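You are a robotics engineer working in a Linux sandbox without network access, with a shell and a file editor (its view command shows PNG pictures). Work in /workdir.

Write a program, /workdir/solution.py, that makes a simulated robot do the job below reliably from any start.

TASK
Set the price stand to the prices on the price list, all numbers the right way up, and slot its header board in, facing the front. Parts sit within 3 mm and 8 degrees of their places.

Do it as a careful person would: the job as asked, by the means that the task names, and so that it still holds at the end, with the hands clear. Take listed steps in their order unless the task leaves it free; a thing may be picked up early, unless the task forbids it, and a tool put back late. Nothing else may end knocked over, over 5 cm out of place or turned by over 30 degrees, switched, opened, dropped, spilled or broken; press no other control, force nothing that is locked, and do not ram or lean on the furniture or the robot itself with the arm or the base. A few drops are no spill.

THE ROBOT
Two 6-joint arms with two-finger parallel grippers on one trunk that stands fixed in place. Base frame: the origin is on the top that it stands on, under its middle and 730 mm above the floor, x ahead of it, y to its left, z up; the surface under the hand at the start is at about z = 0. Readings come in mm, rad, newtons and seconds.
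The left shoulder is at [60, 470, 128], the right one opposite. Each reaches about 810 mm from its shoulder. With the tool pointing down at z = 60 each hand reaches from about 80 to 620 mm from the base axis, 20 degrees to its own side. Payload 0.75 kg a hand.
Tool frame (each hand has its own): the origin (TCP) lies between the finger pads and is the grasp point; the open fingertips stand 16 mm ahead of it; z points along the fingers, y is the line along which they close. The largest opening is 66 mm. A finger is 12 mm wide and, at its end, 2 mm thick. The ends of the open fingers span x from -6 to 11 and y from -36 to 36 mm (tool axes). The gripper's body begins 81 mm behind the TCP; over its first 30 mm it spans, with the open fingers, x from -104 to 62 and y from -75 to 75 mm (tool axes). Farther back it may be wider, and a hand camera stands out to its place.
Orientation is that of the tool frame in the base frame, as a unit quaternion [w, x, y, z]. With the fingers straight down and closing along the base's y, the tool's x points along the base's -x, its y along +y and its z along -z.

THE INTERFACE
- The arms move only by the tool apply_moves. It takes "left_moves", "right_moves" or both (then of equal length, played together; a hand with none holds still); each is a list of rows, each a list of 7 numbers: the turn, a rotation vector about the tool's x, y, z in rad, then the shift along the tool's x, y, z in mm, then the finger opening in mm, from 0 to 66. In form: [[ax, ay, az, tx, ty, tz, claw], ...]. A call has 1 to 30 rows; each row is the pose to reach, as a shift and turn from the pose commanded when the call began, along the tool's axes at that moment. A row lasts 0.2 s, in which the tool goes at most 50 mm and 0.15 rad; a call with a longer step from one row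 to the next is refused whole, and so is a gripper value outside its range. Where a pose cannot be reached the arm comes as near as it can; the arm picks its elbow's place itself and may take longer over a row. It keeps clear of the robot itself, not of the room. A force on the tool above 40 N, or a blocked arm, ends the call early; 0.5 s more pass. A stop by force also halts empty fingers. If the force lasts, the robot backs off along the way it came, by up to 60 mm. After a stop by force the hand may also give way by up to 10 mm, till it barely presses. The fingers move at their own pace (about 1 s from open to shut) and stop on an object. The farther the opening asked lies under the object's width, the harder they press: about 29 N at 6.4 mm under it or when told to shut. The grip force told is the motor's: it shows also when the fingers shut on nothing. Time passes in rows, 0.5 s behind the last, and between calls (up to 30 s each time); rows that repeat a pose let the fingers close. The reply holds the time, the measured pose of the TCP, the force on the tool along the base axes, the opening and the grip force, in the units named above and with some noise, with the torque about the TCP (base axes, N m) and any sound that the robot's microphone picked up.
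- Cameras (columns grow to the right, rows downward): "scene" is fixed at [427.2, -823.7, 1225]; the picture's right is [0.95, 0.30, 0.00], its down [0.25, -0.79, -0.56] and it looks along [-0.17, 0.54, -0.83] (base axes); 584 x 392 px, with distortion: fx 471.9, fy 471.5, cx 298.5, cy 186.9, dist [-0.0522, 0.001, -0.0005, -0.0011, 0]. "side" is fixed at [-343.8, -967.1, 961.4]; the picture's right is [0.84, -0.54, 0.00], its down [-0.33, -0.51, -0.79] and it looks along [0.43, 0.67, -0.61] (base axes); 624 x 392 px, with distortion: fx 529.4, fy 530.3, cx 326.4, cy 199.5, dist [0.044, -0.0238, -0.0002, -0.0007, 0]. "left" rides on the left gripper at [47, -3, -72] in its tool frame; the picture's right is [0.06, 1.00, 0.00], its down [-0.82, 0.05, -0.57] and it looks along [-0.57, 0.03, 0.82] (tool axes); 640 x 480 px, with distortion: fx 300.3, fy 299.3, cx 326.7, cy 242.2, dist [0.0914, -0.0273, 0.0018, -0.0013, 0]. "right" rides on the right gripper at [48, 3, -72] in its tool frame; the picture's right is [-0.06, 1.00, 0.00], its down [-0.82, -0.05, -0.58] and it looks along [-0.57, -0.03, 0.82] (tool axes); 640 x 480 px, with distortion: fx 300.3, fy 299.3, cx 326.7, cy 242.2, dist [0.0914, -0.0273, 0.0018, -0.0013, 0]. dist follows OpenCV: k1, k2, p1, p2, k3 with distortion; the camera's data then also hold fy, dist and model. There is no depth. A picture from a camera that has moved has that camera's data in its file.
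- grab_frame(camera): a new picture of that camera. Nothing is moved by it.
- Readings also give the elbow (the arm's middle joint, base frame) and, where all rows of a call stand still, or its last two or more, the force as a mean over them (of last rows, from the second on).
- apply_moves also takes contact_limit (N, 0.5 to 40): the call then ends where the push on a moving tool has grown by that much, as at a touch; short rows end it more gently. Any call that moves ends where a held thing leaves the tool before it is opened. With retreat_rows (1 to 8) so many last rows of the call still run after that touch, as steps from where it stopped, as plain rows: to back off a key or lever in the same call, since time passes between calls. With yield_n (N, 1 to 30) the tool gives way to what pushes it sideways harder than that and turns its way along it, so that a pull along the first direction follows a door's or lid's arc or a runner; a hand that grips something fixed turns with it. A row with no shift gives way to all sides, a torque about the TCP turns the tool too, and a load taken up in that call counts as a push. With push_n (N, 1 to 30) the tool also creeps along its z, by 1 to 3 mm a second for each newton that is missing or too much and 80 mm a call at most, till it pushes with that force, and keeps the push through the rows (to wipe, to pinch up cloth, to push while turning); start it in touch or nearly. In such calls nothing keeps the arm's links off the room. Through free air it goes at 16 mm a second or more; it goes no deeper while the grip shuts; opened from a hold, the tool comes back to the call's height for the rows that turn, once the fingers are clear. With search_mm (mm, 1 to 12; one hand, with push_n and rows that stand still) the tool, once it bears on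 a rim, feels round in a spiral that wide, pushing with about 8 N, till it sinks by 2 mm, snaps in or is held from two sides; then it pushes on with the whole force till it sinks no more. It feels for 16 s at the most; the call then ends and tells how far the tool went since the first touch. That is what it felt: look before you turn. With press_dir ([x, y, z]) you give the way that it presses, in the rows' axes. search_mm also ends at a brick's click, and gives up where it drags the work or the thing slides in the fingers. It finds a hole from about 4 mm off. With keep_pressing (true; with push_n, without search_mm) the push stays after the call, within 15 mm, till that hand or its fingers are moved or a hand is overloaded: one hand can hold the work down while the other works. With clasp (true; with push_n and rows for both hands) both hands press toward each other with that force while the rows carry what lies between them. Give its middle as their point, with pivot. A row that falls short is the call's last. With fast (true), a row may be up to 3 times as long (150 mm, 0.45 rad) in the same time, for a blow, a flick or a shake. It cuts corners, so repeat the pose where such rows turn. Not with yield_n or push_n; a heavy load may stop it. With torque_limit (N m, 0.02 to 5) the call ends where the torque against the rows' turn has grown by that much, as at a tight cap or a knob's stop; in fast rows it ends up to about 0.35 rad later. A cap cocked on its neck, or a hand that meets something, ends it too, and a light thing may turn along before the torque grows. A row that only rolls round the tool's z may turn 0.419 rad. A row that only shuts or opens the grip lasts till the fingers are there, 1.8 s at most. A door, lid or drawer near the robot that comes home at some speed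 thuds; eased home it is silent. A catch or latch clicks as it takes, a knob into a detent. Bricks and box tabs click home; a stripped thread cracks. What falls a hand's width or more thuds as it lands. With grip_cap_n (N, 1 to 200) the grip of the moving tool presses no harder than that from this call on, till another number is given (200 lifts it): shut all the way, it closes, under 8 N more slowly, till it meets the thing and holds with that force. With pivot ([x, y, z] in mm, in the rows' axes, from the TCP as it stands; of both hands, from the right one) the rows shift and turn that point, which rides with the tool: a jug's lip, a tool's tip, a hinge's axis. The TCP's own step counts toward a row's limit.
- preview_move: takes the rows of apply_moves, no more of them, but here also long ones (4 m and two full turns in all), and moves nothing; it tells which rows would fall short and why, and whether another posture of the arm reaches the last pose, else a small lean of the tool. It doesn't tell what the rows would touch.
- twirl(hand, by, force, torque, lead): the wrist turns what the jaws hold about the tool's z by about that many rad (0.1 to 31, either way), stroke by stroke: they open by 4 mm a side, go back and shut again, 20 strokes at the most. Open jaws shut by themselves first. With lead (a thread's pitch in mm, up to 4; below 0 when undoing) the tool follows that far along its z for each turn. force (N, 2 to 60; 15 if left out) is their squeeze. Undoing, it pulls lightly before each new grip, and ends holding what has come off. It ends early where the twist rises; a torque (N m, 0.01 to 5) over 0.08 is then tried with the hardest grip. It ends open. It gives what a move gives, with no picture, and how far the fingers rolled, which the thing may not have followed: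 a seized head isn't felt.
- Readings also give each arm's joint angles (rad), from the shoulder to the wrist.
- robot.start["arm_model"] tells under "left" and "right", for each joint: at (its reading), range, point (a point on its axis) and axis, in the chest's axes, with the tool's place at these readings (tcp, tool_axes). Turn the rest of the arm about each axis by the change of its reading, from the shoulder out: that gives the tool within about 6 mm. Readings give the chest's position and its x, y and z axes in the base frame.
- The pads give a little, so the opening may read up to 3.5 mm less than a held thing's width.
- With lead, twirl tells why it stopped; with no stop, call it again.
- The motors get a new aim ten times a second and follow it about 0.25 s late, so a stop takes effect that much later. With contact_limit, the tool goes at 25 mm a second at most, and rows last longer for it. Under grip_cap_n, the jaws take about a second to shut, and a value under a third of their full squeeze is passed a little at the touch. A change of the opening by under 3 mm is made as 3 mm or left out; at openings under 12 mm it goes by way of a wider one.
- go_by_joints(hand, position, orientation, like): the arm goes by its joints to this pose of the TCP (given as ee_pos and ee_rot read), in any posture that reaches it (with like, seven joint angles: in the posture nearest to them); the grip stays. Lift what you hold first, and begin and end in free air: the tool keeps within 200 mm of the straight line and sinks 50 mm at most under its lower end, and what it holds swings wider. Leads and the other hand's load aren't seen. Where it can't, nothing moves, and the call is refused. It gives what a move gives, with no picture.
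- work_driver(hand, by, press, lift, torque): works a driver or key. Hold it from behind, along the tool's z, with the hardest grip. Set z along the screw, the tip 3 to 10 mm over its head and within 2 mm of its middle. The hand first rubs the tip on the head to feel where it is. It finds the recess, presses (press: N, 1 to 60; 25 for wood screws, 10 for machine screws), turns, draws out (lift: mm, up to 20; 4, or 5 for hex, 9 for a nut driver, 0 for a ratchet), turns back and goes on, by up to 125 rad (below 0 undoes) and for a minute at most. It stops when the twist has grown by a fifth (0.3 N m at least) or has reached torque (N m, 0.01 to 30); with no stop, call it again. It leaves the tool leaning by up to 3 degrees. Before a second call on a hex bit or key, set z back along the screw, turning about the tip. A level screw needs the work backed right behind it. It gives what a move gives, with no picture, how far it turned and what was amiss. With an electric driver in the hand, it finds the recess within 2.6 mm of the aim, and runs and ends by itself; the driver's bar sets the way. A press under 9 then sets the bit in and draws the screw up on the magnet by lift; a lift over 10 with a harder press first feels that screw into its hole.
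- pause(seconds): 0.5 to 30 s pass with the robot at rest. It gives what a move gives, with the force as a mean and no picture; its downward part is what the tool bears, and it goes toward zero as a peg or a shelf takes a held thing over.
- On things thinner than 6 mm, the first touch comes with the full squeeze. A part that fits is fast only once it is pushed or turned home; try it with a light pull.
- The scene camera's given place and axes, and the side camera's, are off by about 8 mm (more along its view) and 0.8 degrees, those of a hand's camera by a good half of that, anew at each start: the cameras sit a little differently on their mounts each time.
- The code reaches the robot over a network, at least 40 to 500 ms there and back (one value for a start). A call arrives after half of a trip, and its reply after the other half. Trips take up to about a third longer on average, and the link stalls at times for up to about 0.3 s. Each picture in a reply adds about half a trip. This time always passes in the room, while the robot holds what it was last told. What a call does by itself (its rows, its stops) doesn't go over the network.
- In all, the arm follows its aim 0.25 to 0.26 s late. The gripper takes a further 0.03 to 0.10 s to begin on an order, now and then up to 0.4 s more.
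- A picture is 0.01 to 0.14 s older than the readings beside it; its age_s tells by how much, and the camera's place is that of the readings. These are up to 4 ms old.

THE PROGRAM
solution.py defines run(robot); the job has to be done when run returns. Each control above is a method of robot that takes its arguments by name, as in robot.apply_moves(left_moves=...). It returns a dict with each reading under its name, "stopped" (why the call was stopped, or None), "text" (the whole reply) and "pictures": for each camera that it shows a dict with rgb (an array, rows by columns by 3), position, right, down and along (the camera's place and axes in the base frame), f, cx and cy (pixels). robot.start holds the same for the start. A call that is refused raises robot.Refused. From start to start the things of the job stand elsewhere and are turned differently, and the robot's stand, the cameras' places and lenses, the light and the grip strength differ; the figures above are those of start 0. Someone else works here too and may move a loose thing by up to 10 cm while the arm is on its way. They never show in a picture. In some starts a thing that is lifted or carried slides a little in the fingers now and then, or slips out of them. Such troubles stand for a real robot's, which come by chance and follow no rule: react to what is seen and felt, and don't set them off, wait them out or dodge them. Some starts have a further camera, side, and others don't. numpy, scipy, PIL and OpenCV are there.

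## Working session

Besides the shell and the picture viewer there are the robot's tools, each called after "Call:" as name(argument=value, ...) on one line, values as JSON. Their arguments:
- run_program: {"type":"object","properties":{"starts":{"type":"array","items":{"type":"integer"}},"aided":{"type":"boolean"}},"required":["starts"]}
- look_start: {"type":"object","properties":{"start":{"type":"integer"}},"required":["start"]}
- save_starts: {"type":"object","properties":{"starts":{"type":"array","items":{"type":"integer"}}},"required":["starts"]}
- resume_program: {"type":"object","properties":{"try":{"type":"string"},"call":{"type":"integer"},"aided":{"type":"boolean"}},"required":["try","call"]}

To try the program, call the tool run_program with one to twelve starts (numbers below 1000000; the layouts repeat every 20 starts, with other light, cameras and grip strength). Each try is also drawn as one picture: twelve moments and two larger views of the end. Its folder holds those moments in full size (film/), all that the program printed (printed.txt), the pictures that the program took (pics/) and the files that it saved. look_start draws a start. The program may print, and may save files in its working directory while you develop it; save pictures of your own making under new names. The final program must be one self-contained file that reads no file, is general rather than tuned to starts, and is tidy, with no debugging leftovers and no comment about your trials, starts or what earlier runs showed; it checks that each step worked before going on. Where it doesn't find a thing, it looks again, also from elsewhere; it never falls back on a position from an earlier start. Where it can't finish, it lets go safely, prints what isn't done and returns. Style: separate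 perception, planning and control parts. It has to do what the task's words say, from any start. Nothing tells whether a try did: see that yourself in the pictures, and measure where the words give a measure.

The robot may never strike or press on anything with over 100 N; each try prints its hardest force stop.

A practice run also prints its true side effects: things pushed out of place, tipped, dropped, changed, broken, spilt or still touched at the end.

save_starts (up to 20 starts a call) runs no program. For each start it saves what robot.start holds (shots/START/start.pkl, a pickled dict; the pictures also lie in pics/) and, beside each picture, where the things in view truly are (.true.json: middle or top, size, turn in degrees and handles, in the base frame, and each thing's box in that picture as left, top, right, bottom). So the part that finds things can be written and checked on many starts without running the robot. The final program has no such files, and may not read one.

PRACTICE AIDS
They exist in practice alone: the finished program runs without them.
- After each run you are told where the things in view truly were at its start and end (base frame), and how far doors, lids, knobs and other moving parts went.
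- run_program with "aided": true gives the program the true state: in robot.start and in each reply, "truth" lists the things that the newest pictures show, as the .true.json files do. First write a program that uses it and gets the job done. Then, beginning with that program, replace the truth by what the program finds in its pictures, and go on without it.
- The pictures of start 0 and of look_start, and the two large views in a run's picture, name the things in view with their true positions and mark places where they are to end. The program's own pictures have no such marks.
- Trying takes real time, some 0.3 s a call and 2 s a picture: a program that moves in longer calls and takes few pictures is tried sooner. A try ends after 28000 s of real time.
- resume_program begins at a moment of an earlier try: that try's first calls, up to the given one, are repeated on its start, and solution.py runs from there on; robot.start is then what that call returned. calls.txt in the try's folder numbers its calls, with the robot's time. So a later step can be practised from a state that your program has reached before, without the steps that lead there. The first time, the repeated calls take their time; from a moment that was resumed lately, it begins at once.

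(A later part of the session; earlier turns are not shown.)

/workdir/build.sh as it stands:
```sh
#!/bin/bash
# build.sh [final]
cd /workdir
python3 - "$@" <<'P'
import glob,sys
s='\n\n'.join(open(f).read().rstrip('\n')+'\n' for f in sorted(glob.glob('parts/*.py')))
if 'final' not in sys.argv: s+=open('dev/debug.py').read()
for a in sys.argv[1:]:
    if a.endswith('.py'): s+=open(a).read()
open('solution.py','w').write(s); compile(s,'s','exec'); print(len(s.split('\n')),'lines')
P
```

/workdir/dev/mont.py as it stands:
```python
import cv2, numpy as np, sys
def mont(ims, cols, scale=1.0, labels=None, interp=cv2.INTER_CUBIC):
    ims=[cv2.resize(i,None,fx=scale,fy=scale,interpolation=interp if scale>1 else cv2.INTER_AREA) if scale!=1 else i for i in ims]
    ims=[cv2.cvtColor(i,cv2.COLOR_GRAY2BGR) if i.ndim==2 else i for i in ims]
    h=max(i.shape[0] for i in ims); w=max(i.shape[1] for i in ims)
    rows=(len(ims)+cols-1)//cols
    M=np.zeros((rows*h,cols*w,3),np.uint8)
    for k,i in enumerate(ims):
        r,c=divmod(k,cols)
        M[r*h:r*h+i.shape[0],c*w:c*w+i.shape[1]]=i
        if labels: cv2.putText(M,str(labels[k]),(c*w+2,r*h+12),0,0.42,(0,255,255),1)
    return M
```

View /workdir/runs/035_start900/film.png

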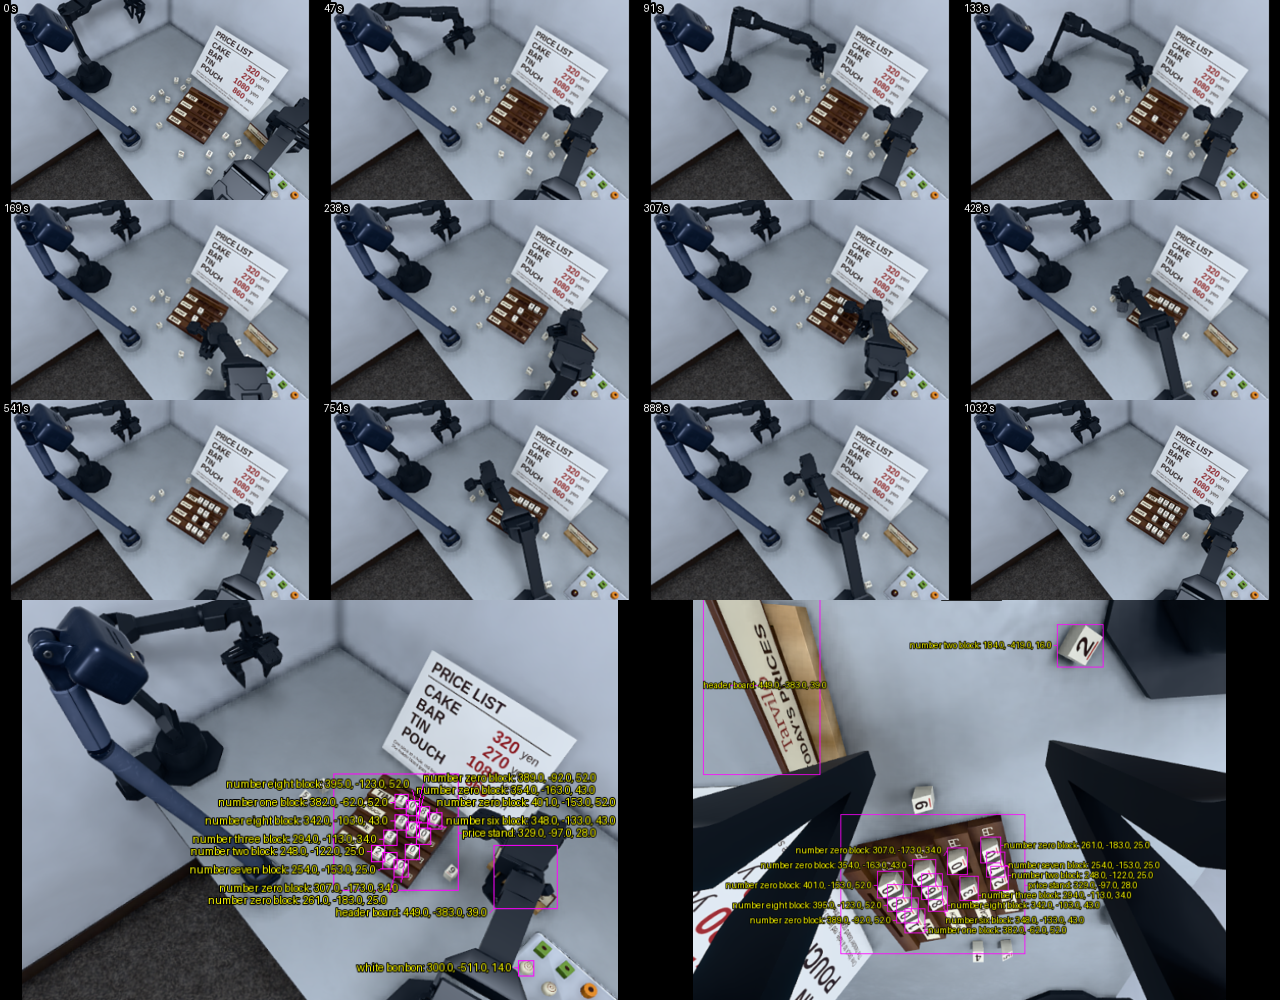

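```bash
cd /workdir && ls runs/035_start900 && ls runs/035_start900/pics | wc -l && ls runs/035_start900/pics | head -8 && cat parts/36_blocks.py parts/45_scene.py
```

```text
calls.txt
film
film.png
pics
printed.txt
solution.py
212
000_left.json
000_left.png
000_right.json
000_right.png
000_scene.json
000_scene.png
000_side.json
000_side.png
STRAY = "stray block"


class BlockShape:
    """A number block. Its frame lies in its foot, y toward the high back edge; the digit
    is printed on the sloping top, with a red line along the low front edge."""

    HALF, FRONT, BACK, CHAMFER_HEIGHT, SOLE_HALF = 11.0, 23.0, 32.0, 2.0, 9.7
    SLOPE = (BACK - FRONT) / (2 * HALF)
    LINE = np.array([(-7, -9.15), (7, -9.15), (7, -7.85), (-7, -7.85)])
    MIDDLE = np.array([0, 0, 14.0])

    def __init__(self):
        top = self.on_top(self.HALF * np.array([(-1, -1), (1, -1), (1, 1), (-1, 1)])) - 0.2 * UP
        foot = top * (1, 1, 0)
        self.solid = Solid(foot, top)
        self.lying = [pose(turn(np.cross(UP, side) * math.pi / 2), self.HALF * UP) @ shift(*-self.MIDDLE)
                      for side in self.solid.normals[2:]]
        waist = foot + self.CHAMFER_HEIGHT * UP
        chamfer = Solid(foot * self.SOLE_HALF / self.HALF, waist)
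        ridges = [ridge for ridge in Solid(waist, top).ridges() if ridge[1][2] > self.CHAMFER_HEIGHT]
        ridges += zip(waist, np.roll(waist, -1, 0), self.solid.normals[2:], chamfer.normals[2:])
        body = [(a, b, 8, kind, np.zeros(3), RED, [one, other]) for a, b, one, other in ridges
                for kind in (OUTLINE, CREASE)]
        sole = [(a, b, 8, kind, np.zeros(3), RED, [one, other]) for a, b, one, other in chamfer.ridges() if b[2] == 0
                for kind in (OUTLINE, CREASE)]
        self.edges = {digit: Edges(body + self._print_lines(loops + [self.LINE]))
                      for digit, loops in enumerate(DIGIT_OUTLINES)}
        self.edges[STRAY] = Edges(body + sole, 0.5)
        self.spots = grid(np.linspace(-8.75, 8.75, 26), np.linspace(-9.8, 9.8, 29))
        self.prints = {blur: np.array([self._drawn(loops + [self.LINE], blur) for loops in DIGIT_OUTLINES])
                       for blur in (0.45, 0.9)}
        self.line_print = self._drawn([self.LINE], 0.8)
        inks = np.array([self._drawn(loops, 0.45) for loops in DIGIT_OUTLINES])
        self.ink_middle = (inks @ self.spots / inks.sum(1, keepdims=True)).mean(0)

    def on_top(self, spots):
        height = (self.FRONT + self.BACK) / 2 + self.SLOPE * spots[..., 1:] + 0.2
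        return np.concatenate([spots, height], -1)

    def _print_lines(self, loops):
        normal, lines = self.solid.normals[1], []
        for loop in map(self.on_top, loops):
            for a, b in zip(loop, np.roll(loop, -1, 0)):
                if norm(b - a) > 1.25:
                    lines.append((a, b, max(1, round(norm(b - a) / 2.2)), PRINTED,
                                  unit(np.cross(b - a, normal)), GREEN, [normal]))
        return lines

    def _drawn(self, loops, blur):
        canvas = np.zeros((240, 240), np.float32)
        cv2.fillPoly(canvas, [np.round(loop * 10 + 120).astype(np.int32) for loop in loops], 1)
        return sample(cv2.GaussianBlur(canvas, (0, 0), 10 * blur), self.spots * 10 + 120)

    def read(self, view, seen_as):
        """How well each digit matches the print on a block's top."""
        pixels = view.project(carry(seen_as, self.on_top(self.spots)))
        shown = view.shows(pixels)
        if shown.mean() < 0.7:
            return np.zeros(10)
        shade = sample(view.smooth, pixels[shown])[:, 1]
        light = np.column_stack([np.ones(shown.sum()), self.spots[shown]])
        bright = shade > np.median(shade)
        ink = -shade / np.maximum(light @ np.linalg.lstsq(light[bright], shade[bright], rcond=None)[0], 1)
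        return np.max([standardised(prints[:, shown]) @ standardised(ink) for prints in self.prints.values()], 0)

    @staticmethod
    def _ink_marks(view):
        """The middles and areas of dark marks on a pale ground, the darkest first."""
        ground = cv2.morphologyEx(view.smooth, cv2.MORPH_CLOSE, np.ones((15, 15)))
        pale = (ground[..., 0] > 60) & (ground[..., 1] > 0.78 * ground[..., 0]) & (view.covered == 0)
        for darkness in (0.6, 0.78):
            ink = (view.smooth[..., 0] < darkness * ground[..., 0]) & pale
            _, _, stats, middles = cv2.connectedComponentsWithStats(ink.astype(np.uint8))
            yield from ((middle, area) for middle, area in zip(middles[1:], stats[1:, cv2.CC_STAT_AREA]) if area > 25)

    def find(self, view):
        """Upright blocks on the table, as (digit, how well it matches, Fit)."""
        found, spots = [], []
        for mark, area in self._ink_marks(view):
            spot, right, below = view.at_height([mark, mark + (1, 0), mark + (0, 1)], self.on_top(self.ink_middle)[2])
            pixel_area = norm(np.cross(right - spot, below - spot))
            if (18 < area * pixel_area < 190 and pixel_area < 2.2
                    and all(math.dist(spot, other) > 18 for other in spots)):
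                if block := self._identify(view, spot):
                    found.append(block)
                    spots.append(spot)
        return found

    def track(self, view, digit, guess, doubt, starts=(np.eye(4),), screens=()):
        """Fits a block near the pose `guess` in the camera's frame; None if it isn't there."""
        best = None
        for start in starts:
            fit = fit_edges(view, self.edges[digit], guess, doubt, (8, 5, 3, 2), screens, guess @ start)
            if len(fit.agreeing) >= 30 and fit.share > (best.share if best else 0.6):
                best = fit
                if fit.share > 0.85:
                    break
        return best

    def _identify(self, view, spot):
        to_camera, top = inverse(view.camera), self.on_top(self.spots)

        def likeness(trials):
            poses = [to_camera @ flat_pose(*spot[:2], yaw, spot[2]) @ shift(*-self.on_top(self.ink_middle + (x, y)))
                     for yaw, x, y in trials]
            colours = sample(view.smooth, view.project(np.array([carry(trial, top) for trial in poses])))
            digits = standardised(-colours[..., 1]) @ standardised(self.prints[0.9]).T
            line = standardised(colours[..., 0] - colours[..., 1]) @ standardised(self.line_print)
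            return poses, digits + 0.3 * line[:, None]

        yaws = np.arange(0, 360, 8) * DEG
        rough = likeness(grid(yaws, [0], [0]))[1].max(1)
        peaks = np.flatnonzero((rough >= np.roll(rough, 1)) & (rough > np.roll(rough, -1)) & (rough > 0.4))
        best = None
        for peak in sorted(peaks, key=lambda k: -rough[k])[:3]:
            poses, scores = likeness(grid(yaws[peak] + np.array([-6, 0, 6]) * DEG, (-0.8, 0, 0.8), (-1.2, 0, 1.2)))
            trial, digit = np.unravel_index(scores.argmax(), scores.shape)
            if scores.max() < 0.62:
                continue
            fit = Fit(poses[trial], None, None, None)
            for reaches in ((3, 2), (2,)):
                fit = fit_edges(view, self.edges[digit], poses[trial], spread((4, 4, 8), (10, 10, 12)), reaches,
                                start=fit.seen_as)
                matches = self.read(view, fit.seen_as)
                digit = int(matches.argmax())
            if matches[digit] > 0.86 and fit.share > 0.7 and (best is None or matches[digit] > best[1]):
                best = (digit, matches[digit], fit)
        return best


BLOCK = BlockShape()
class Scene:
    """What is known of the table: the map, the pictures behind it, and the work done so far."""

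    LEEWAY = {STAND: ON_TABLE, BOARD: spread((1, 0.2, 60), (500, 500, 0.3))}

    def __init__(self, models):
        self.world, self.table = World(models), Table()
        self.sights, self.sights_kept = [], 24
        self.fixtures = {}
        self.list_place = None
        self.seated = {}
        self.holder_place = None
        self.fallen_board = None

    @property
    def stand(self):
        return self.fixtures[STAND].place

    @property
    def board(self):
        """The board's place; None if it is held, lost or seated."""
        return self.fixtures[BOARD].place if BOARD in self.fixtures else self.fallen_board

    @property
    def blocks(self):
        return [thing for thing in self.world.things if thing.present and not isinstance(thing.kind, Shape)]

    def views(self, count=0):
        """The latest pictures, with the best estimate of where they were taken from."""
        for view, shot in self.sights[-count:]:
            view.camera = shot.camera
        return [view for view, _ in self.sights[-count:]]

    def solids(self, but=(), stand=None):
        """All that is on the table, as (solid, pose); `stand` supposes another place for the stand."""
        solids = [(BLOCK.solid, thing.place) for thing in self.blocks if thing not in but]
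        if STAND in self.fixtures:
            stand = self.stand if stand is None else stand
            solids += [((BOARD if hole == SLOT else BLOCK).solid, stand @ STAND.seat(hole))
                       for hole in self.seated if hole not in but]
            solids += [(step, stand) for step in STAND.solids if STAND not in but]
        others = ((BOARD.solid, None if BOARD in but else self.board), (BOARD.holder, self.holder_place),
                  (LIST.solid, self.list_place))
        return solids + [(solid, place) for solid, place in others if place is not None]

    def obstacles(self, but=()):
        return self.solids(but) + self.table.clutter()

    def track(self, shape, view, place, doubt, reaches):
        """Fits a large thing near a place, leaving out what other things hide of it."""
        screens = [(solid, raised(where, -1.4) if solid is BLOCK.solid else where, 1.0)
                   for solid, where in self.solids(stand=place if shape is STAND else None) + view.robot
                   if solid not in shape.solids]
        model = STAND.filled(frozenset(self.seated)) if shape is STAND else shape
        return model.track(view, place, doubt, reaches, screens)

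    def take_in(self, view, shot):
        """Adds a picture to the map, and returns the blocks that it shows."""
        self.world.shots.append(shot)
        self.sights = [*self.sights, (view, shot)][-self.sights_kept:]
        view.camera = shot.camera
        doubt = self.world.camera_doubt(shot)
        for shape in list(self.fixtures):
            self._follow(shape, view, shot, doubt)
        self.world.adjust()
        view.camera = shot.camera
        finds = []
        for digit, _, fit in BLOCK.find(view):
            place = view.camera @ fit.seen_as
            height_doubt = math.sqrt(doubt_of(fit.seen_as, doubt)[5, 5]) + (norm(fit.seen_as[:3, 3]) / 150) ** 2
            if (abs(place[2, 3]) < 1.5 + 3 * height_doubt and tilt_of(place) < 14 * DEG
                    and not self._on_stand(view, place)):
                finds.append((digit, fit))
        seen = self.world.enter(shot, finds)
        view.camera = shot.camera
        for thing in self.blocks:
            if thing not in seen and any(close(thing.place, other.place, 20, 180) for other in seen):
                thing.present = False
        self.table.take_in(view, self.solids())
        return seen

    def _on_stand(self, view, place):
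        """Whether the line of sight to a block's foot meets the stand."""
        if STAND not in self.fixtures:
            return False
        foot, eye = carry(inverse(self.stand), [place[:3, 3] * (1, 1, 0) + UP, view.camera[:3, 3]])
        return any(step.hides(foot[None], eye, 0.0)[0] for step in STAND.solids)

    def _follow(self, shape, view, shot, camera_doubt):
        """Sights a fixture again; if it has been shifted, it is mapped anew."""
        thing = self.fixtures[shape]
        guess = inverse(view.camera) @ thing.place
        doubt = doubt_of(guess, camera_doubt)
        fit = self.track(shape, view, thing.place, doubt + spread((0.1, 0.1, 1.5), (3, 3, 0.1)), (12, 8, 4, 2))
        if fit is None or fit.share < 0.75:
            return
        miss = untwist(inverse(guess) @ fit.seen_as)
        if miss @ np.linalg.solve(doubt + np.linalg.inv(fit.information + np.eye(6) * 1e-2), miss) > 40:
            thing = self.map_anew(shape, view.camera @ fit.seen_as)
        shot.add(thing, fit)

    def map_anew(self, shape, place):
        if shape in self.fixtures:
            self.fixtures[shape].present = False
        self.fixtures[shape] = Thing(shape, levelled(place, shape.REST_HEIGHT), self.LEEWAY[shape])
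        self.world.things.append(self.fixtures[shape])
        if shape is BOARD:
            self.holder_place = self.fixtures[shape].place
        for thing in self.blocks:
            thing.present = shape.solids[0].distance(carry(inverse(place) @ thing.place, 5 * UP)) > 7
        return self.fixtures[shape]

    def find(self, shape, count=0):
        """Looks for a large thing anywhere in the latest pictures, together and then one by one."""
        sights = self.sights[-len(self.views(count)):]
        return self._find_in(shape, sights) or (len(sights) > 1 and any(self._find_in(shape, [one]) for one in sights))

    def _find_in(self, shape, sights):
        views = [view for view, _ in sights]
        trials = [[self.track(shape, view, place, spread((1.5, 1.5, 4), (9, 9, 4)), (16, 10, 6, 3, 2))
                   for view in views] for place in shape.candidates(views, 5)]
        fits = max(trials, key=lambda fits: sum(len(fit.agreeing) * fit.share ** 6 for fit in fits if fit), default=[])
        good = [(view, shot, fit) for (view, shot), fit in zip(sights, fits) if fit and fit.share > 0.8]
        if sum(len(fit.agreeing) for _, _, fit in good) < 70:
            return False
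        view, _, fit = max(good, key=lambda sight: len(sight[2].agreeing) / norm(sight[2].seen_as[:3, 3]))
        place = view.camera @ fit.seen_as
        if shape is LIST:
            self.list_place = levelled(place)
            return True
        thing = self.map_anew(shape, place)
        for view, shot, fit in good:
            if close(view.camera @ fit.seen_as, place, 15, 6):
                shot.add(thing, fit)
        self.world.adjust(3)
        return True

    def prices(self):
        views = self.views()
        fits = [(view, LIST.track(view, self.list_place, spread(1.5, 6), (12, 6, 3, 2))) for view in views]
        return read_prices([(view, fit.seen_as) for view, fit in fits if fit and fit.share > 0.75],
                           [(view, seen_as) for view, shot in self.sights
                            for thing, seen_as, _ in shot.sightings if thing.kind is STAND])

    def as_last_seen(self, thing):
        """A thing's place according to the latest picture alone; None if it isn't in it."""
        shot = self.sights[-1][1]
        for other, seen_as, information in shot.sightings:
            if other is thing:
                return blend(thing.place, spread((0.3, 0.3, 1), (1.5, 1.5, 0.7)), shot.camera @ seen_as, information)[0]
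        return None

    def stand_as_last_seen(self):
        return self.as_last_seen(self.fixtures[STAND])

    def block_as_last_seen(self, thing):
        if thing.kind is not STRAY:
            return self.as_last_seen(thing)
        place, _, fit = refit_stray(self.views(1)[0], BLOCK.edges[STRAY], thing.place,
                                    spread_about(shift(*BLOCK.MIDDLE), 1.5, 1.2), self.solids([thing]), (9, 6, 3, 2))
        return place if len(fit.agreeing) >= 12 and fit.share > 0.55 else None

    def _cream_solids(self):
        return self.solids([STAND]) + [(STAND.label_solid, self.stand @ STAND.label(row)) for row in range(STAND.ROWS)]

    def suspects(self):
        """Where the latest picture shows something cream that may be a fallen block."""
        view, points = self.views(1)[0], []
        mask = (stray_cream(view, self._cream_solids()) > 0.5).astype(np.uint8)
        _, labels, stats, middles = cv2.connectedComponentsWithStats(cv2.morphologyEx(mask, cv2.MORPH_OPEN, disc(7)))
        thickness = 2 * cv2.distanceTransform(mask, cv2.DIST_L2, 3)
        for label, middle in enumerate(middles[1:], 1):
            ray = np.vstack([view.at_height([middle], height) for height in range(70, 13, -2)])
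            feet = carry(inverse(self.stand), ray - BLOCK.MIDDLE)
            point = next(iter(ray[np.any([step.distance(feet) < 0 for step in STAND.solids], 0)]), ray[-1])
            scale = carry(inverse(view.camera), point)[2] / view.focal[0]
            if (scale < 1.4 and 100 < stats[label, cv2.CC_STAT_AREA] * scale ** 2 < 3000
                    and thickness[labels == label].max() * scale > 8 and self.table.is_clear_at(point)):
                points.append(point)
        return points

    def map_stray(self, point, count):
        """Maps the block, if it is one, that the latest pictures show near a point."""
        place = fit_fallen_block(self.views(count), point, self.solids(), self._cream_solids())
        if place is not None and all(solid.distance(carry(inverse(where) @ place, BLOCK.MIDDLE)) > 3
                                     for solid, where in self.solids()):
            self.world.things.append(Thing(STRAY, place, FIT_DOUBT))

    def map_fallen_board(self, point, yaw, count):
        """Maps the board if the latest pictures show it near a point."""
        solids = self.solids()
        wood = [(solid, place) for solid, place in solids if solid in (BOARD.holder, *STAND.solids)]
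        self.fallen_board = fit_fallen_board(self.views(count), point, yaw,
                                             (self.holder_place, self.stand @ STAND.seat(SLOT)),
                                             solids, self._cream_solids(), wood)

    def unmap_board(self):
        self.fallen_board = None
        if BOARD in self.fixtures:
            self.holder_place = self.board
            self.fixtures.pop(BOARD).present = False

    def unseat(self, hole):
        """Has a seated block count as one that lies about."""
        del self.seated[hole]
        self.world.things.append(Thing(STRAY, self.stand @ STAND.seat(hole), FIT_DOUBT))
        return self.world.things[-1]

    def block_in_hole(self, hole):
        """Whether the latest picture shows the right digit seated in a hole."""
        view, stand, digit = self.sights[-1][0], self.stand_as_last_seen(), self.seated[hole]
        if stand is None:
            return False
        seat = stand @ STAND.seat(hole)
        screens = [(solid, inverse(seat) @ place, 0.0) for solid, place in self.solids([hole])
                   if solid is BLOCK.solid] + [(Solid.box((-60, -60, 0), (60, 60, STAND.HOLE_DEPTH)), np.eye(4), 1.0)]
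        fit = BLOCK.track(view, digit, inverse(view.camera) @ seat, spread(3, 3), screens=screens)
        return (fit is not None and close(view.camera @ fit.seen_as, seat, 2.2, 5)
                and BLOCK.read(view, fit.seen_as).argmax() == digit)
```

```bash
cd /workdir && cat parts/50_planning.py && cat dev/lib.py && cat dev/debug.py
```

```text
# ======================================================================
# Planning: room for the hand, grips and paths
# ======================================================================

def finger_solid(side):
    return Solid(*([(x, side * y, z) for x, y in ((x0, y0), (x1, y0), (x1, y1), (x0, y1))]
                   for x0, x1, y0, y1, z in ((-2.6, 7.4, 0, 2.2, TIP_REACH), (-31, 33, 6, 37, -66))))


FINGERS = {side: finger_solid(side) for side in (-1, 1)}
HAND_BODY = [Solid.box((-28, -80, -115), (28, 80, -68)), Solid.box((25, -15, -102), (64, 15, -72)),
             Solid(*([(x, y, z) for x, z in ((-30, -95), (-97, -92), (-124, -135), (-85, -160), (-30, -160))]
                     for y in (-30, 30))),
             Solid.box((-42, -42, -240), (42, 42, -112))]
FOREARM = Solid.box((-30, -42, -36), (330, 42, 36))
BODY_MARGIN = 7.0
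OPEN = 66.0
ROBOT_BODY = [(solid, np.eye(4)) for solid in (Solid.octagon(48, 95), Solid.box((-80, -30, 95), (28, 30, 500)))]
ROBOT_BODY += [(Solid.octagon(*size), shift(60, y, 0)) for size in ((108, 78), (69, 170)) for y in (-470, 470)]


def hand_solids(tool, opening):
    """The hand's parts as (solid, pose, the extra room it wants)."""
    return ([(FINGERS[side], tool @ shift(0, side * opening / 2, 0), 0.0) for side in FINGERS]
            + [(solid, tool, BODY_MARGIN) for solid in HAND_BODY])


def forearm_solid(model, tool):
    _, points, axes = model.kinematics.chain(model.angles(tool))
    return FOREARM, pose(np.column_stack([axes[3], axes[2], np.cross(axes[3], axes[2])]), points[2]), BODY_MARGIN


class Room:
    """The obstacles above the table."""

    AMPLE = 25.0

    def __init__(self, solids, body=ROBOT_BODY):
        self.solids = [*solids, *body]
        self.middles = np.array([carry(place, solid.middle) for solid, place in self.solids])
        self.radii = np.array([solid.radius for solid, _ in self.solids])
        self.inverses = [inverse(place) for _, place in self.solids]

    def clearance(self, parts, table=True):
        """The least distance of some parts (solid, pose, margin) from the obstacles and the table."""
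        least = self.AMPLE
        for part, place, margin in parts:
            if table:
                least = min(least, carry(place, part.corners)[:, 2].min() - margin)
            to_part = inverse(place)
            for k in np.flatnonzero(part.distance(carry(to_part, self.middles)) - self.radii - margin < least):
                solid, where = self.solids[k]
                relative = self.inverses[k] @ place
                if (carry(relative, part.corners) @ solid.normals.T - solid.offsets).min(0).max() - margin < least:
                    least = min(least, solid.distance(carry(relative, part.wire)).min() - margin,
                                part.distance(carry(to_part @ where, solid.wire)).min() - margin)
        return least


def strain(model, tool, least_slack=16):
    """A cost that rises as the arm nears the ends of its range; infinite beyond them."""
    kinematics, angles = model.kinematics, model.angles(tool)
    slack = kinematics.slack(angles)
    play = min((angles - kinematics.limits[:, 0]).min(), (kinematics.limits[:, 1] - angles).min(), angles[4] - 0.25)
    if slack < least_slack or play < least_slack / 200:
        return math.inf
    return max(0, 1 - slack / 60) ** 2 + max(0, 1 - play / 0.35) ** 2


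def downward(yaw, lean=0.0):
    """The tool pointing down with its camera on the side opposite to `yaw`; a lean
    turns the fingers toward the camera's side."""
    return pose(turn((0, 0, yaw)) @ turn((0, math.pi + lean, 0)))


def lean_of(tool):
    return math.pi - tilt_of(tool)


def way_up(tool):
    """The steepest direction in the plane between the fingers."""
    return unit(UP - tool[2, 1] * tool[:3, 1])


def above(tool, height):
    return shift(*height * way_up(tool)) @ tool


@dataclass(eq=False)
class Hold:
    """A way to hold a thing: the tool's pose in its frame, its width there, and how much worse than the best it is."""
    tool: np.ndarray
    width: float
    cost: float


@dataclass(eq=False)
class Grip:
    """A hold that an arm can take, or let go of, at some place."""
    model: ArmModel
    hold: Hold
    opening: float
    cost: float


BLOCK_HOLDS = [Hold(shift(0, 0, 14 + 4 * math.cos(lean)) @ downward(quarter * math.pi / 2, lean)
                    @ shift(-PAD_MIDDLE, 0, -11 - shallow), 2 * BLOCK.HALF, 0.6 * (quarter % 2) + shallow / 4)
               for quarter, lean, shallow in grid(range(4), np.arange(-180, 180, 7.5) * DEG, (0, 6))
               if not shallow or abs(lean) > 40 * DEG]
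BLOCK_HOLDS += [Hold(pose(turn((math.pi / 2, 0, 0)), (0, 5, 16)) @ downward(flip, lean) @ shift(-PAD_MIDDLE, 0, -13),
                     BLOCK.BACK, 2.0) for flip, lean in grid((0, math.pi), np.arange(-180, 180, 15) * DEG)]
TAKING, LEAVING = (20, 13, 7), (12, 7)


def grips(models, room, place, holds, gaps, strict=True):
    """All grips that are in reach and have room at a thing's place, the best first, with the fingers
    open by the widest of the gaps that fits. Plans are made with strict margins, so that they
    still hold after a closer look."""
    found, (most_lean, slack, least_room) = [], (54, 16, 1.0) if strict else (68, 6, -1.5)
    for hold in holds:
        tool = place @ hold.tool
        if lean_of(tool) > most_lean * DEG or abs(tool[2, 1]) > math.sin((most_lean - 18) * DEG):
            continue
        strains = [strain(model, tool, slack) for model in models]
        strains = [cost + strain(model, above(tool, 50), slack / 2) if cost < math.inf else cost
                   for model, cost in zip(models, strains)]
        if min(strains) == math.inf:
            continue
        for gap in gaps:
            opening = min(hold.width + gap, OPEN)
            clearance = room.clearance(hand_solids(tool, opening))
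            if clearance > (least_room if gap == gaps[-1] else 3.0):
                cost = hold.cost + (lean_of(tool) / 0.6) ** 2 + (gaps[0] - gap) / 20 + 0.5 / max(clearance, 1)
                found += [Grip(model, hold, opening, cost + extra) for model, extra in zip(models, strains)
                          if extra < math.inf and room.clearance([forearm_solid(model, tool)]) > 5 * least_room]
                break
    return sorted(found, key=lambda grip: grip.cost)


@dataclass
class Transfer:
    """One carry. With `via`, it ends at that place on the table instead of the goal."""
    take: Grip
    leave: Grip
    cost: float
    via: np.ndarray = None


def direct_transfer(takes, leaves):
    matching = {(grip.model, grip.hold): grip for grip in leaves}
    return min((Transfer(take, leave, take.cost + leave.cost) for take in takes
                if (leave := matching.get((take.model, take.hold)))), key=lambda plan: plan.cost, default=None)


def free_spots(room, bare):
    """Those bare spots of the table that have room for a block, and the cost of using each."""
    space = Solid.box((-16, -16, 0), (16, 16, 30))
    clearances = [room.clearance([(space, shift(x, y), 0.0)], table=False) for x, y in bare]
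    return [(x, y, (room.AMPLE - clearance) / 20) for (x, y), clearance in zip(bare, clearances) if clearance > 12]


def upright_grips(models):
    """The grips with which a block can be stood upright where nothing is in the way."""
    return [Grip(model, hold, OPEN, hold.cost + (lean_of(hold.tool) / 0.6) ** 2)
            for model in models for hold in BLOCK_HOLDS if lean_of(hold.tool) < 50 * DEG]


def relayed_transfer(room, spots, place, takes, leaves, rests=(np.eye(4),)):
    """The best carry to one of the spots, where the block is left in one of the `rests`, so that
    it can be taken from there with one of the holds in `leaves`."""
    options = [(cost + math.dist((x, y), place[:2, 3]) / 1000, flat_pose(x, y, yaw) @ rest)
               for x, y, cost in spots for yaw in np.arange(0, 360, 45) * DEG for rest in rests]
    if not (options and takes and leaves):
        return None
    spot_costs, vias = map(np.array, zip(*options))
    tables = [np.array([grip.cost + rough_cost(grip.model, vias @ grip.hold.tool) for grip in side])
              for side in (takes, leaves)]
    costs, best = spot_costs + tables[0].min(0) + tables[1].min(0), None
    for k in np.argsort(costs)[:100]:
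        if costs[k] >= (best.cost - 0.5 if best else math.inf):
            break
        legs = []
        for side, table, gaps in zip((takes, leaves), tables, (LEAVING, TAKING)):
            likely = [side[index] for index in np.argsort(table[:, k])[:8]]
            legs.append(direct_transfer(likely, grips(list({grip.model for grip in likely}), room, vias[k],
                                                      {grip.hold for grip in likely}, gaps)))
        if all(legs):
            cost = legs[0].cost + legs[1].cost + spot_costs[k]
            if best is None or cost < best.cost:
                best = Transfer(legs[0].take, legs[0].leave, cost, vias[k])
    return best


def rough_cost(model, tools):
    """The cost of lean and stretch for many tool poses at once."""
    kinematics = model.kinematics
    wrists = tools[:, :3, 3] - tools[:, :3, :3] @ kinematics.hand
    slack = kinematics.upper + kinematics.fore - norm(wrists - kinematics.shoulder, axis=1)
    lean = np.arccos(np.clip(-tools[:, 2, 2], -1, 1))
    return np.where((slack > 25) & (lean < 54 * DEG),
                    (lean / 0.6) ** 2 + 2 * np.maximum(0, 1 - slack / 65) ** 2, math.inf)


def sweep(model, start, end):
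    """Tool poses from start to end: the TCP goes straight, and the wrist turns as its joints allow."""
    first, last = model.angles(start), model.angles(end)
    count = 1 + int(max(math.dist(start[:3, 3], end[:3, 3]) / 20, np.abs(last - first).max() / 0.12))
    tools = []
    for part in np.arange(1, count + 1) / count:
        turned = model.tool(first + part * (last - first))
        tools.append(pose(turned[:3, :3], (1 - part) * start[:3, 3] + part * end[:3, 3]))
    return tools


def within_reach(model, tool):
    """The pose, drawn toward the shoulder if the arm would have to be fully stretched."""
    inward = unit((model.kinematics.shoulder - tool[:3, 3]) * (1, 1, 0))
    for _ in range(40):
        if model.kinematics.slack(model.angles(tool)) >= 7:
            break
        tool = shift(*(4 * inward)) @ tool
    return tool


def plan_path(model, room, start, end, parts_at):
    """The lowest clear path up, across and down; `parts_at` gives the moving solids at a tool pose."""
    ample = np.clip(min(room.clearance(parts_at(tool)) for tool in (raised(start, 80), end)) - 3, 3, 14)
    lowest = min(start[2, 3], end[2, 3])
    turning_place = (290, math.copysign(190, model.kinematics.shoulder[1]))
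    options = ([(lowest + rise, False) for rise in (0, 15, 30, 45, 60, 80, 110)]
               + [(max(lowest, z), True) for z in (150, 220)])
    for needed, (height, detour) in [*itertools.product([ample], options),
                                     *itertools.product([ample / 2], options[5:])]:
        stops = [within_reach(model, raised(tool, max(0, height - tool[2, 3]))) for tool in (start, end)]
        if detour:
            stops[1:1] = [pose(tool[:3, :3], (*turning_place, height)) for tool in (start, end)]
        across = [tool for one, other in zip(stops, stops[1:]) for tool in sweep(model, one, other)]
        if all(room.clearance(parts_at(tool)) >= needed and strain(model, tool, 2) < math.inf for tool in across):
            return sweep(model, start, stops[0]) + across + sweep(model, stops[-1], end)
    return None


def viewpoint(model, room, now, target, sight, distance, spot=(0, -0.42, 1)):
    """A tool pose from which the camera has `target` near the line of sight `spot`, looking
    as nearly along `sight` as the arm allows; None if there is none."""
    ray = model.mount[:3, :3] @ unit(np.array(spot, float))
    options = []
    for yaw, lean, side in grid(np.arange(0, 360, 30), (-50, -35, -20, -5, 10, 25), (-25, 0, 25)) * DEG:
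        turned = downward(yaw, lean) @ pose(turn((side, 0, 0)))
        tool = shift(*target) @ turned @ shift(*-(model.mount[:3, 3] + distance * ray))
        off = math.acos(np.clip(turned[:3, :3] @ ray @ sight, -1, 1))
        options.append(((off / 0.4) ** 2 + lean_of(tool) ** 2 + 0.3 * apart(tool, now)[1], tool))
    for cost, tool in sorted(options, key=lambda option: option[0]):
        if cost < 8 and strain(model, tool) < 0.6 and room.clearance(hand_solids(tool, OPEN)) > 20:
            return tool
    return None
import glob,pickle,sys,os,json,time
os.environ['OPENBLAS_NUM_THREADS']='1'
for _f in sorted(glob.glob('/workdir/parts/*.py')): exec(compile(open(_f).read(),_f,'exec'))
from mont import mont
np.set_printoptions(suppress=True,linewidth=200,precision=3)


# ---- development logging ----
import pickle as _pk, time as _time, traceback as _tb
_F=open('log.txt','w'); _CALLS=[]; _DEPTH=[0]; _STATE={'pic':0,'call':0,'t':0}; _VIEWS=[]; _MOVES=[]
def _fmt(a):
    if isinstance(a,np.ndarray) and a.shape==(4,4): return f'P({a[0,3]:.1f},{a[1,3]:.1f},{a[2,3]:.1f} yaw{math.atan2(a[1,0],a[0,0])/DEG:.1f} tilt{tilt_of(a)/DEG:.1f})'
    if isinstance(a,np.ndarray) and a.ndim>1: return 'M'
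    if isinstance(a,list) and len(a)>8: return f'[{len(a)} items]'
    if isinstance(a,np.ndarray): return str(np.round(a,1).tolist())
    if isinstance(a,(float,np.floating)): return f'{a:.2f}'
    if isinstance(a,Thing): return f'<{_fmt(a.kind)} {_fmt(a.place)}>'
    if isinstance(a,Shape): return a.NAME
    if isinstance(a,Hand): return a.side
    if isinstance(a,Grip): return f'G({"L" if a.model.kinematics.shoulder[1]>0 else "R"} {_fmt(a.hold.tool)} o{a.opening} c{a.cost:.2f})'
    if isinstance(a,Transfer): return f'T({_fmt(a.take)} o{a.leave.opening} c{a.cost:.2f} via {_fmt(a.via)})'
    if isinstance(a,Fit): return f'Fit({len(a.agreeing)}/{len(a.visible)} {_fmt(a.seen_as)})'
    if isinstance(a,(list,tuple)): return '['+' '.join(_fmt(x) for x in a[:8])+']'
    if isinstance(a,(int,str,bool,dict,type(None),np.bool_,np.integer)): return str(a)
    return type(a).__name__
def log(*a):
    _F.write(f"{_STATE['call']:3d} {_STATE['t']:6.1f} "+'  '*_DEPTH[0]+' '.join(_fmt(x) for x in a)+'\n'); _F.flush()
def _trace(cls,*names,after=None,enter=True):
    for name in names:
        if not hasattr(cls,name): continue
        def make(f,name):
            def g(self,*a,**k):
                if enter: log('>',name,*a)
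                _DEPTH[0]+=1; t=_time.process_time()
                try: r=f(self,*a,**k)
                finally: _DEPTH[0]-=1
                t=_time.process_time()-t
                log('<',name,*([] if enter else a),'=',r,*(after(self,*a) if after else []),f'cpu{t:.1f}' if t>1 else ''); return r
            return g
        setattr(cls,name,make(getattr(cls,name),name))
class _Robot:
    def __init__(s,r): s._r=r; s.start=r.start; s.Refused=r.Refused
    def __getattr__(s,n):
        def f(**k):
            r=getattr(s._r,n)(**k); _STATE['call']+=1; _STATE['t']=r.get('time_s',_STATE['t'])
            if r.get('stopped'): log('STOPPED',n,r['stopped'])
            for l in r['text'].split('\n'):
                if l and not l.startswith(('time_s','left_','right_','chest','left joints allow','right joints allow','age_s','head pan')) and n!='grab_frame': log('REMARK',l)
            if n=='grab_frame': _STATE['last']=r
            _CALLS.append((n,k,{a:b for a,b in r.items() if a!='pictures'})); return r
        return f
def _mv(name,target):
    f=getattr(Hand,name)
    def g(self,*a,**k):
        r=f(self,*a,**k); t=target(*a)
        log('.',name,self.side[0],t,'err',(self.tool-t)[:3,3],apart(self.tool,t)[1]/DEG,'F',np.array(_CALLS[-1][2][self.side+'_force']).round(),'w',float(self.width)); return r
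    setattr(Hand,name,g)
_mv('follow',lambda t:t[-1]); _mv('steer',lambda t:t)
def _init(self,*a): log('!!!',type(self).__name__,*a); Exception.__init__(self,*a)
Setback.__init__=_init; Stuck.__init__=_init; Dropped.__init__=lambda s,p:(_init(s,p),setattr(s,'place',p))[0]
_photo=Hand.photograph
def _photo2(self):
    v,s=_photo(self); r=_STATE['last']; p=dict(r['pictures'][self.side]); p['rgb']=cv2.imencode('.png',np.asarray(p['rgb'])[...,::-1],[cv2.IMWRITE_PNG_COMPRESSION,1])[1]
    _VIEWS.append(dict(pic=p,side=self.side,width=self.width,truth=r.get('truth'),shot=s,hand=self,load=self.load and (_fmt(self.load.kind),self.load.in_hand),call=_STATE['call'])); log('PIC',len(_VIEWS)-1,self.side); return v,s
Hand.photograph=_photo2
_study=Worker.study
def _study2(self,hand,view,shot):
    r=_study(self,hand,view,shot)
    for d in _VIEWS:
        if d['shot'] is shot: d.update(things=[(_fmt(t.kind),t.place) for t in self.scene.world.things if t.present],seated={k:_fmt(v) if k==SLOT else v for k,v in self.scene.seated.items()},then=shot.camera,list_place=self.scene.list_place,holder=self.scene.holder_place,robot=[(s.corners,p) for s,p in view.robot])
    log('  sees',' '.join(_fmt(t.kind) for t,_,_ in shot.sightings),'slip',shot.slip[:3]/DEG,shot.slip[3:]); return r
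Worker.study=_study2
_trace(Worker,'survey','read_prices','look_at','search','locate')
_trace(Scene,'find','map_anew','block_in_hole','suspects','unseat',enter=False)
_trace(Scene,'map_stray',enter=False,after=lambda s,*a:[s.world.things[-1]])
_trace(BlockSetter,'choose',enter=False)
_trace(BlockSetter,'take','insert','set_down','put_aside')
_trace(BlockSetter,'measure_load',after=lambda s,h:[h.load and h.load.in_hand],enter=False)
_trace(BoardSetter,'take','insert','hand_over','straddle')
_trace(BoardSetter,'plan','watch','from_hold','inspect',enter=False)
_trace(Scene,'map_fallen_board',enter=False,after=lambda s,*a:[s.board,s.board is not None and carry(s.board,(0,0,31)),str([(x['centre'],x['yaw'],x.get('tilt')) for x in _STATE['last'].get('truth') or [] if x['name']=='header board'])])
_trace(Hand,'feel_down',enter=False)
def _rel(s,h):
    st=s.scene.stand_as_last_seen()
    return [] if st is None else ['in_hand',h.load.in_hand,'rel',untwist(inverse(st@STAND.SLOT_MOUTH)@h.tool@h.load.in_hand)/np.repeat([DEG,1],3)]
_trace(BoardSetter,'measure_load',enter=False,after=_rel)
_track=BlockShape.track
def _track2(self,view,digit,guess,*a,**k):
    f=_track(self,view,digit,guess,*a,**k); log('  block track',digit,f,*([untwist(inverse(guess)@f.seen_as)/np.repeat([DEG,1],3),self.read(view,f.seen_as)[digit]] if f and digit is not None else [])); return f
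BlockShape.track=_track2
_run=run
def run(robot):
    try: _run(_Robot(robot))
    except Exception: log(_tb.format_exc()); print(_tb.format_exc()[-600:])
    finally:
        for d in _VIEWS:
            s=d.pop('shot'); h=d.pop('hand'); d.update(camera=s.camera,tool=s.tool,mount=s.model.mount,white=h.white,angles=s.angles,errors=s.model.errors)
        _pk.dump(dict(views=_VIEWS,start={k:v for k,v in robot.start.items() if k!='pictures'}),open('views.pkl','wb')); _pk.dump(dict(calls=_CALLS,moves=_MOVES),open('calls.pkl','wb'))
        log('END cpu',_time.process_time(),'rss',__import__('resource').getrusage(0).ru_maxrss//1024)
```

```bash
cd /workdir && sed -n 150,240p parts/10_geometry.py && sed -n 1,75p parts/40_world.py && cat parts/39_table.py && cat dev/rv.py
```

```text
    @cached_property
    def wire(self):
        """Points along all edges."""
        spacing = np.clip(self.radius / 9, 4, 14)
        return np.vstack([np.linspace(a, b, 2 + int(math.dist(a, b) / spacing))[1:-1] for a, b, _, _ in self.ridges()]
                         + [self.corners])

    @cached_property
    def facets(self):
        """The faces' corners, anticlockwise as seen from outside."""
        rings = self.corners[np.array(self.faces)]
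        return np.array([ring if np.cross(ring[1] - ring[0], ring[2] - ring[1]) @ normal > 0 else ring[::-1]
                         for ring, normal in zip(rings, self.normals)])

    def distance(self, points):
        """Distance to the nearest face's plane; negative inside."""
        return (points @ self.normals.T - self.offsets).max(-1)

    def hides(self, points, eye, margin):
        """Whether the body, grown by the margin, lies between the points and the eye."""
        gap = self.offsets + margin - points @ self.normals.T
        rate = (eye - points) @ self.normals.T
        crossing = gap / np.where(np.abs(rate) < 1e-9, 1e-9, rate)
        enters = np.where(rate < 0, crossing, 0).max(1)
        leaves = np.where(rate >= 0, crossing, 1).min(1)
        return np.maximum(enters, 0) < np.minimum(leaves, 1)

    def ridges(self):
        """Each edge's two ends and the normals of its two faces."""
        sides = {}
        for normal, face in zip(self.normals, self.faces):
            for ends in zip(face, face[1:] + face[:1]):
                sides.setdefault(tuple(sorted(ends)), []).append(normal)
        return [(self.corners[a], self.corners[b], *normals) for (a, b), normals in sides.items()]


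class Kinematics:
    """One arm. Its six angles are waist, upper arm and elbow pitch, forearm roll,
    wrist pitch and wrist roll, all zero with the arm stretched out along x."""

    USED = [0, 1, 3, 4, 5, 6]
    AXES = np.array([[0, 0, 1], [0, 1, 0], [0, 1, 0], [1, 0, 0], [0, 1, 0], [1, 0, 0]], float)
    FLANGE = np.array([[0, 0, 1], [0, 1, 0], [-1, 0, 0]], float)

    def __init__(self, model, chest_height):
        point, axis = np.array(model["point"])[self.USED], np.array(model["axis"])[self.USED]
        tool_axes = np.array(model["tool_axes"]).T
        self.shoulder = point[1] + chest_height * UP
        self.upper, self.fore = norm(point[2] - point[1]), norm(point[4] - point[2])
        self.hand = (np.array(model["tcp"]) - point[4]) @ tool_axes
        angles = self.solve(pose(tool_axes, np.array(model["tcp"]) + chest_height * UP))
        self.sign = np.sign((self.chain(angles)[2] * axis).sum(1))
        self.zero = wrap(angles - self.sign * np.array(model["at"])[self.USED])
        self.limits = np.sort(self.sign[:, None] * np.array(model["range"])[self.USED] + self.zero[:, None])

    def from_readings(self, readings):
        return self.zero + self.sign * np.array(readings)[self.USED]

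    def chain(self, angles):
        """The tool's pose, and a point on each joint's axis and that axis."""
        rotation, position = np.eye(3), self.shoulder
        points, axes = [], []
        for angle, axis, length in zip(angles, self.AXES, (0, self.upper, self.fore, 0, 0, 0)):
            points.append(position)
            axes.append(rotation @ axis)
            rotation = rotation @ turn(axis * angle)
            position = position + length * rotation[:, 0]
        rotation = rotation @ self.FLANGE
        return pose(rotation, position + rotation @ self.hand), np.array(points), np.array(axes)

    def tool(self, angles):
        return self.chain(angles)[0]

    def slack(self, angles):
        """How much farther the arm could stretch."""
        return self.upper + self.fore - math.hypot(self.upper + self.fore * math.cos(angles[2]),
                                                   self.fore * math.sin(angles[2]))

    def solve(self, tool):
        """The angles for a pose, elbow up; for a pose out of reach, the stretched arm's."""
        wrist = carry(tool, -self.hand) - self.shoulder
        waist = math.atan2(wrist[1], wrist[0])
        bend = math.acos(np.clip((wrist @ wrist - self.upper ** 2 - self.fore ** 2)
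                                 / (2 * self.upper * self.fore), -1, 1))
        lift = (-math.atan2(wrist[2], math.hypot(wrist[0], wrist[1]))
                - math.atan2(self.fore * math.sin(bend), self.upper + self.fore * math.cos(bend)))
        rest = (turn((0, 0, waist)) @ turn((0, lift + bend, 0))).T @ tool[:3, :3] @ self.FLANGE.T
        return np.array([waist, lift, bend, math.atan2(rest[1, 0], -rest[2, 0]),
                         math.acos(np.clip(rest[0, 0], -1, 1)), math.atan2(rest[0, 1], rest[0, 2])])
# ======================================================================
# Perception: a map of the table, estimated together with the arms' errors
# ======================================================================

class ArmModel:
    """Where an arm's tool and camera truly are at given joint readings. The errors are
    six joint offsets, a twist of the arm's foot and a twist of its hand."""

    SIZE = 18

    def __init__(self, kinematics, mount):
        self.kinematics, self.mount = kinematics, mount
        self.shoulder = pose(None, kinematics.shoulder)
        self.set_errors(np.zeros(self.SIZE))
        self.stiffness = np.diag(1 / np.repeat([0.06, 0.06, 0.015, 5, 0.02, 3], 3) ** 2)
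        for waist, lift, bend, roll in grid((-0.8, 0.8), (0.0, 0.6), (1.0, 1.7), (-1.5, 1.5)):
            tool, slopes = self.slopes(np.array([waist, lift - 0.9, bend, 0, 2.47 - lift - bend, roll]))
            fingertip = (adjoint(inverse(tool)) @ slopes)[3:] / 25
            self.stiffness += fingertip.T @ fingertip

    def set_errors(self, errors):
        self.errors = errors
        self.foot = self.shoulder @ twist(errors[6:12]) @ inverse(self.shoulder)
        self.hand = twist(errors[12:])
        self.from_foot, self.from_hand = inverse(self.foot), inverse(self.hand)

    def tool(self, angles):
        return self.foot @ self.kinematics.tool(angles + self.errors[:6]) @ self.hand

    def angles(self, tool):
        return self.kinematics.solve(self.from_foot @ tool @ self.from_hand) - self.errors[:6]

    def slopes(self, angles):
        """The tool's pose, and its twist in the base frame per unit of each error."""
        tool, points, axes = self.kinematics.chain(angles + self.errors[:6])
        tool = self.foot @ tool @ self.hand
        joints = adjoint(self.foot) @ np.hstack([axes, np.cross(points, axes)]).T
        return tool, np.hstack([joints, adjoint(self.shoulder), adjoint(tool)])


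ON_TABLE = spread((0.05, 0.05, 60), (500, 500, 0.1))
VIEW_DOUBT = spread(0.2, 0.8)
FIT_DOUBT = spread(0.1, 0.2)


@dataclass(eq=False)
class Thing:
    """A thing on the table. Its kind is a block's digit or a name; `leeway` is the
    covariance with which it may lie off the pose `rest`."""
    kind: object
    rest: np.ndarray
    leeway: np.ndarray

    def __post_init__(self):
        self.place, self.present = self.rest, True


@dataclass(eq=False)
class Shot:
    """What one picture showed, as (thing, pose in the camera's frame, information)."""
    model: ArmModel
    angles: np.ndarray
    sightings: list = field(default_factory=list)
    slip: np.ndarray = field(default_factory=lambda: np.zeros(6))

    @property
    def tool(self):
        return self.model.tool(self.angles) @ twist(self.slip)

    @property
    def camera(self):
        return self.tool @ self.model.mount

    def add(self, thing, fit):
        self.sightings.append((thing, fit.seen_as, fit.information_with(FIT_DOUBT)))
# ======================================================================
# Perception: where the table is bare
# ======================================================================

class Table:
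    """A grid of spots. Each counts as cluttered with low things until it has been seen bare
    or is next to something known."""

    XS, YS = np.arange(88, 540, 32), np.arange(-512, 513, 32)
    SPOTS = grid(XS, YS, [0])
    CLUTTER = Solid.box((-12, -12, 0), (12, 12, 28))
    SURROUNDINGS = grid(np.arange(-20, 21, 2), np.arange(-20, 21, 2), [0])

    def __init__(self):
        self.bare, self.cluttered = np.zeros(len(self.SPOTS), bool), np.ones(len(self.SPOTS), bool)

    def take_in(self, view, solids):
        shade = cv2.GaussianBlur(view.smooth[..., 1], (0, 0), 1.0)
        contrast = cv2.morphologyEx(shade, cv2.MORPH_GRADIENT, disc(5)) / (shade + 1)
        plain = (contrast < 0.12) & (shade > 45) & (np.abs(view.redness) < 0.04) & (view.creaminess < 0.5)
        points = carry(inverse(view.camera), self.SPOTS[:, None] + self.SURROUNDINGS)
        pixels = view.project(points)
        shown = view.shows(pixels) & (points[..., 2] > 50) & (norm(points, axis=-1) < 500)
        self.bare |= (shown & (sample(plain.astype(np.float32), pixels) > 0.5)).all(1)
        self.cluttered &= ~self.bare
        for solid, place in solids:
            self.cluttered &= solid.distance(carry(inverse(place), self.SPOTS)) > 36

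    def bare_spots(self):
        return self.SPOTS[self.bare, :2]

    def clutter(self):
        patches = binary_opening(self.cluttered.reshape(len(self.XS), -1), np.ones((2, 2)))
        return [(self.CLUTTER, shift(*spot)) for spot in self.SPOTS[patches.ravel()]]

    def is_clear_at(self, point):
        distances = norm((self.SPOTS - point)[:, :2], axis=1)
        return distances.min() < 70 and not self.cluttered[distances.argmin()]
from lib import *
def rundir(r): return glob.glob(f'/workdir/runs/{r}')[0]
def solid_of(c): return next((s for s in BOARD.solids+[BLOCK.solid] if s.corners.shape==c.shape and np.allclose(s.corners,c)),None) or Solid(c[:len(c)//2],c[len(c)//2:])
def views(run,ids=None):
    D=pickle.load(open(rundir(run)+'/views.pkl','rb')); out=[]
    for i,d in enumerate(D['views']):
        if ids is not None and i not in ids and i-len(D['views']) not in ids: continue
        p=dict(d['pic']); p['rgb']=cv2.imdecode(p['rgb'],1)[...,::-1]; v=View(p); v.i=i; v.d=d; v.camera=d['camera']; v.white=d['white']; v.robot=[(solid_of(c),p) for c,p in d.get('robot',[])]; cover_fingers(v,d['mount'],d['width'],4); out.append(v)
    return out
def bgr(v): return np.ascontiguousarray(v.rgb.astype(np.uint8)[...,::-1])
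def draw(v,edges,fit,scale=2,im=None):
    if im is None: im=cv2.resize(bgr(v),None,fx=scale,fy=scale,interpolation=cv2.INTER_CUBIC)
    px=(v.project(carry(fit.seen_as,edges.points))+.5)*scale-.5
    for k in fit.visible: cv2.circle(im,tuple((px[k]*16).round().astype(int).tolist()),20,(0,255,0) if k in fit.agreeing else (0,0,255),-1,cv2.LINE_AA,4)
    return im
def scene_at(run,i):
    D=pickle.load(open(rundir(run)+'/views.pkl','rb')); M={}
    for d in D['views']:
        if d['side'] not in M: M[d['side']]=m=ArmModel(Kinematics(D['start']['arm_model'][d['side']],128),d['mount']); m.set_errors(d['errors'])
    S=Scene([M['right'],M['left']]); d=D['views'][i]
    for k,p in d['things']:
        if k==STAND.NAME: S.map_anew(STAND,p)
        elif k==BOARD.NAME: S.map_anew(BOARD,p)
        else: S.world.things.append(Thing(int(k) if k.isdigit() else STRAY,p,ON_TABLE))
    S.seated=d['seated']; S.list_place=d['list_place']; S.holder_place=d['holder']; return S,M,d
if __name__=='__main__':
    V=views(sys.argv[1],[int(a) for a in sys.argv[4:]] or None)
    cv2.imwrite('/workdir/v/a.png',mont([bgr(v) for v in V],int(sys.argv[2]),float(sys.argv[3]),[v.i for v in V]))
```

```bash
cd /workdir && ./build.sh && cp runs/035_start900/solution.py /workdir/final_v1.py.bak && ls runs | grep -i "start\(0\|100\|120\|220\|400\|500\|600\|800\)$"
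```

```text
2931 lines
005_start0
012_start100
019_start400
020_start400
022_start500
023_start500
025_start600
034_start800
```

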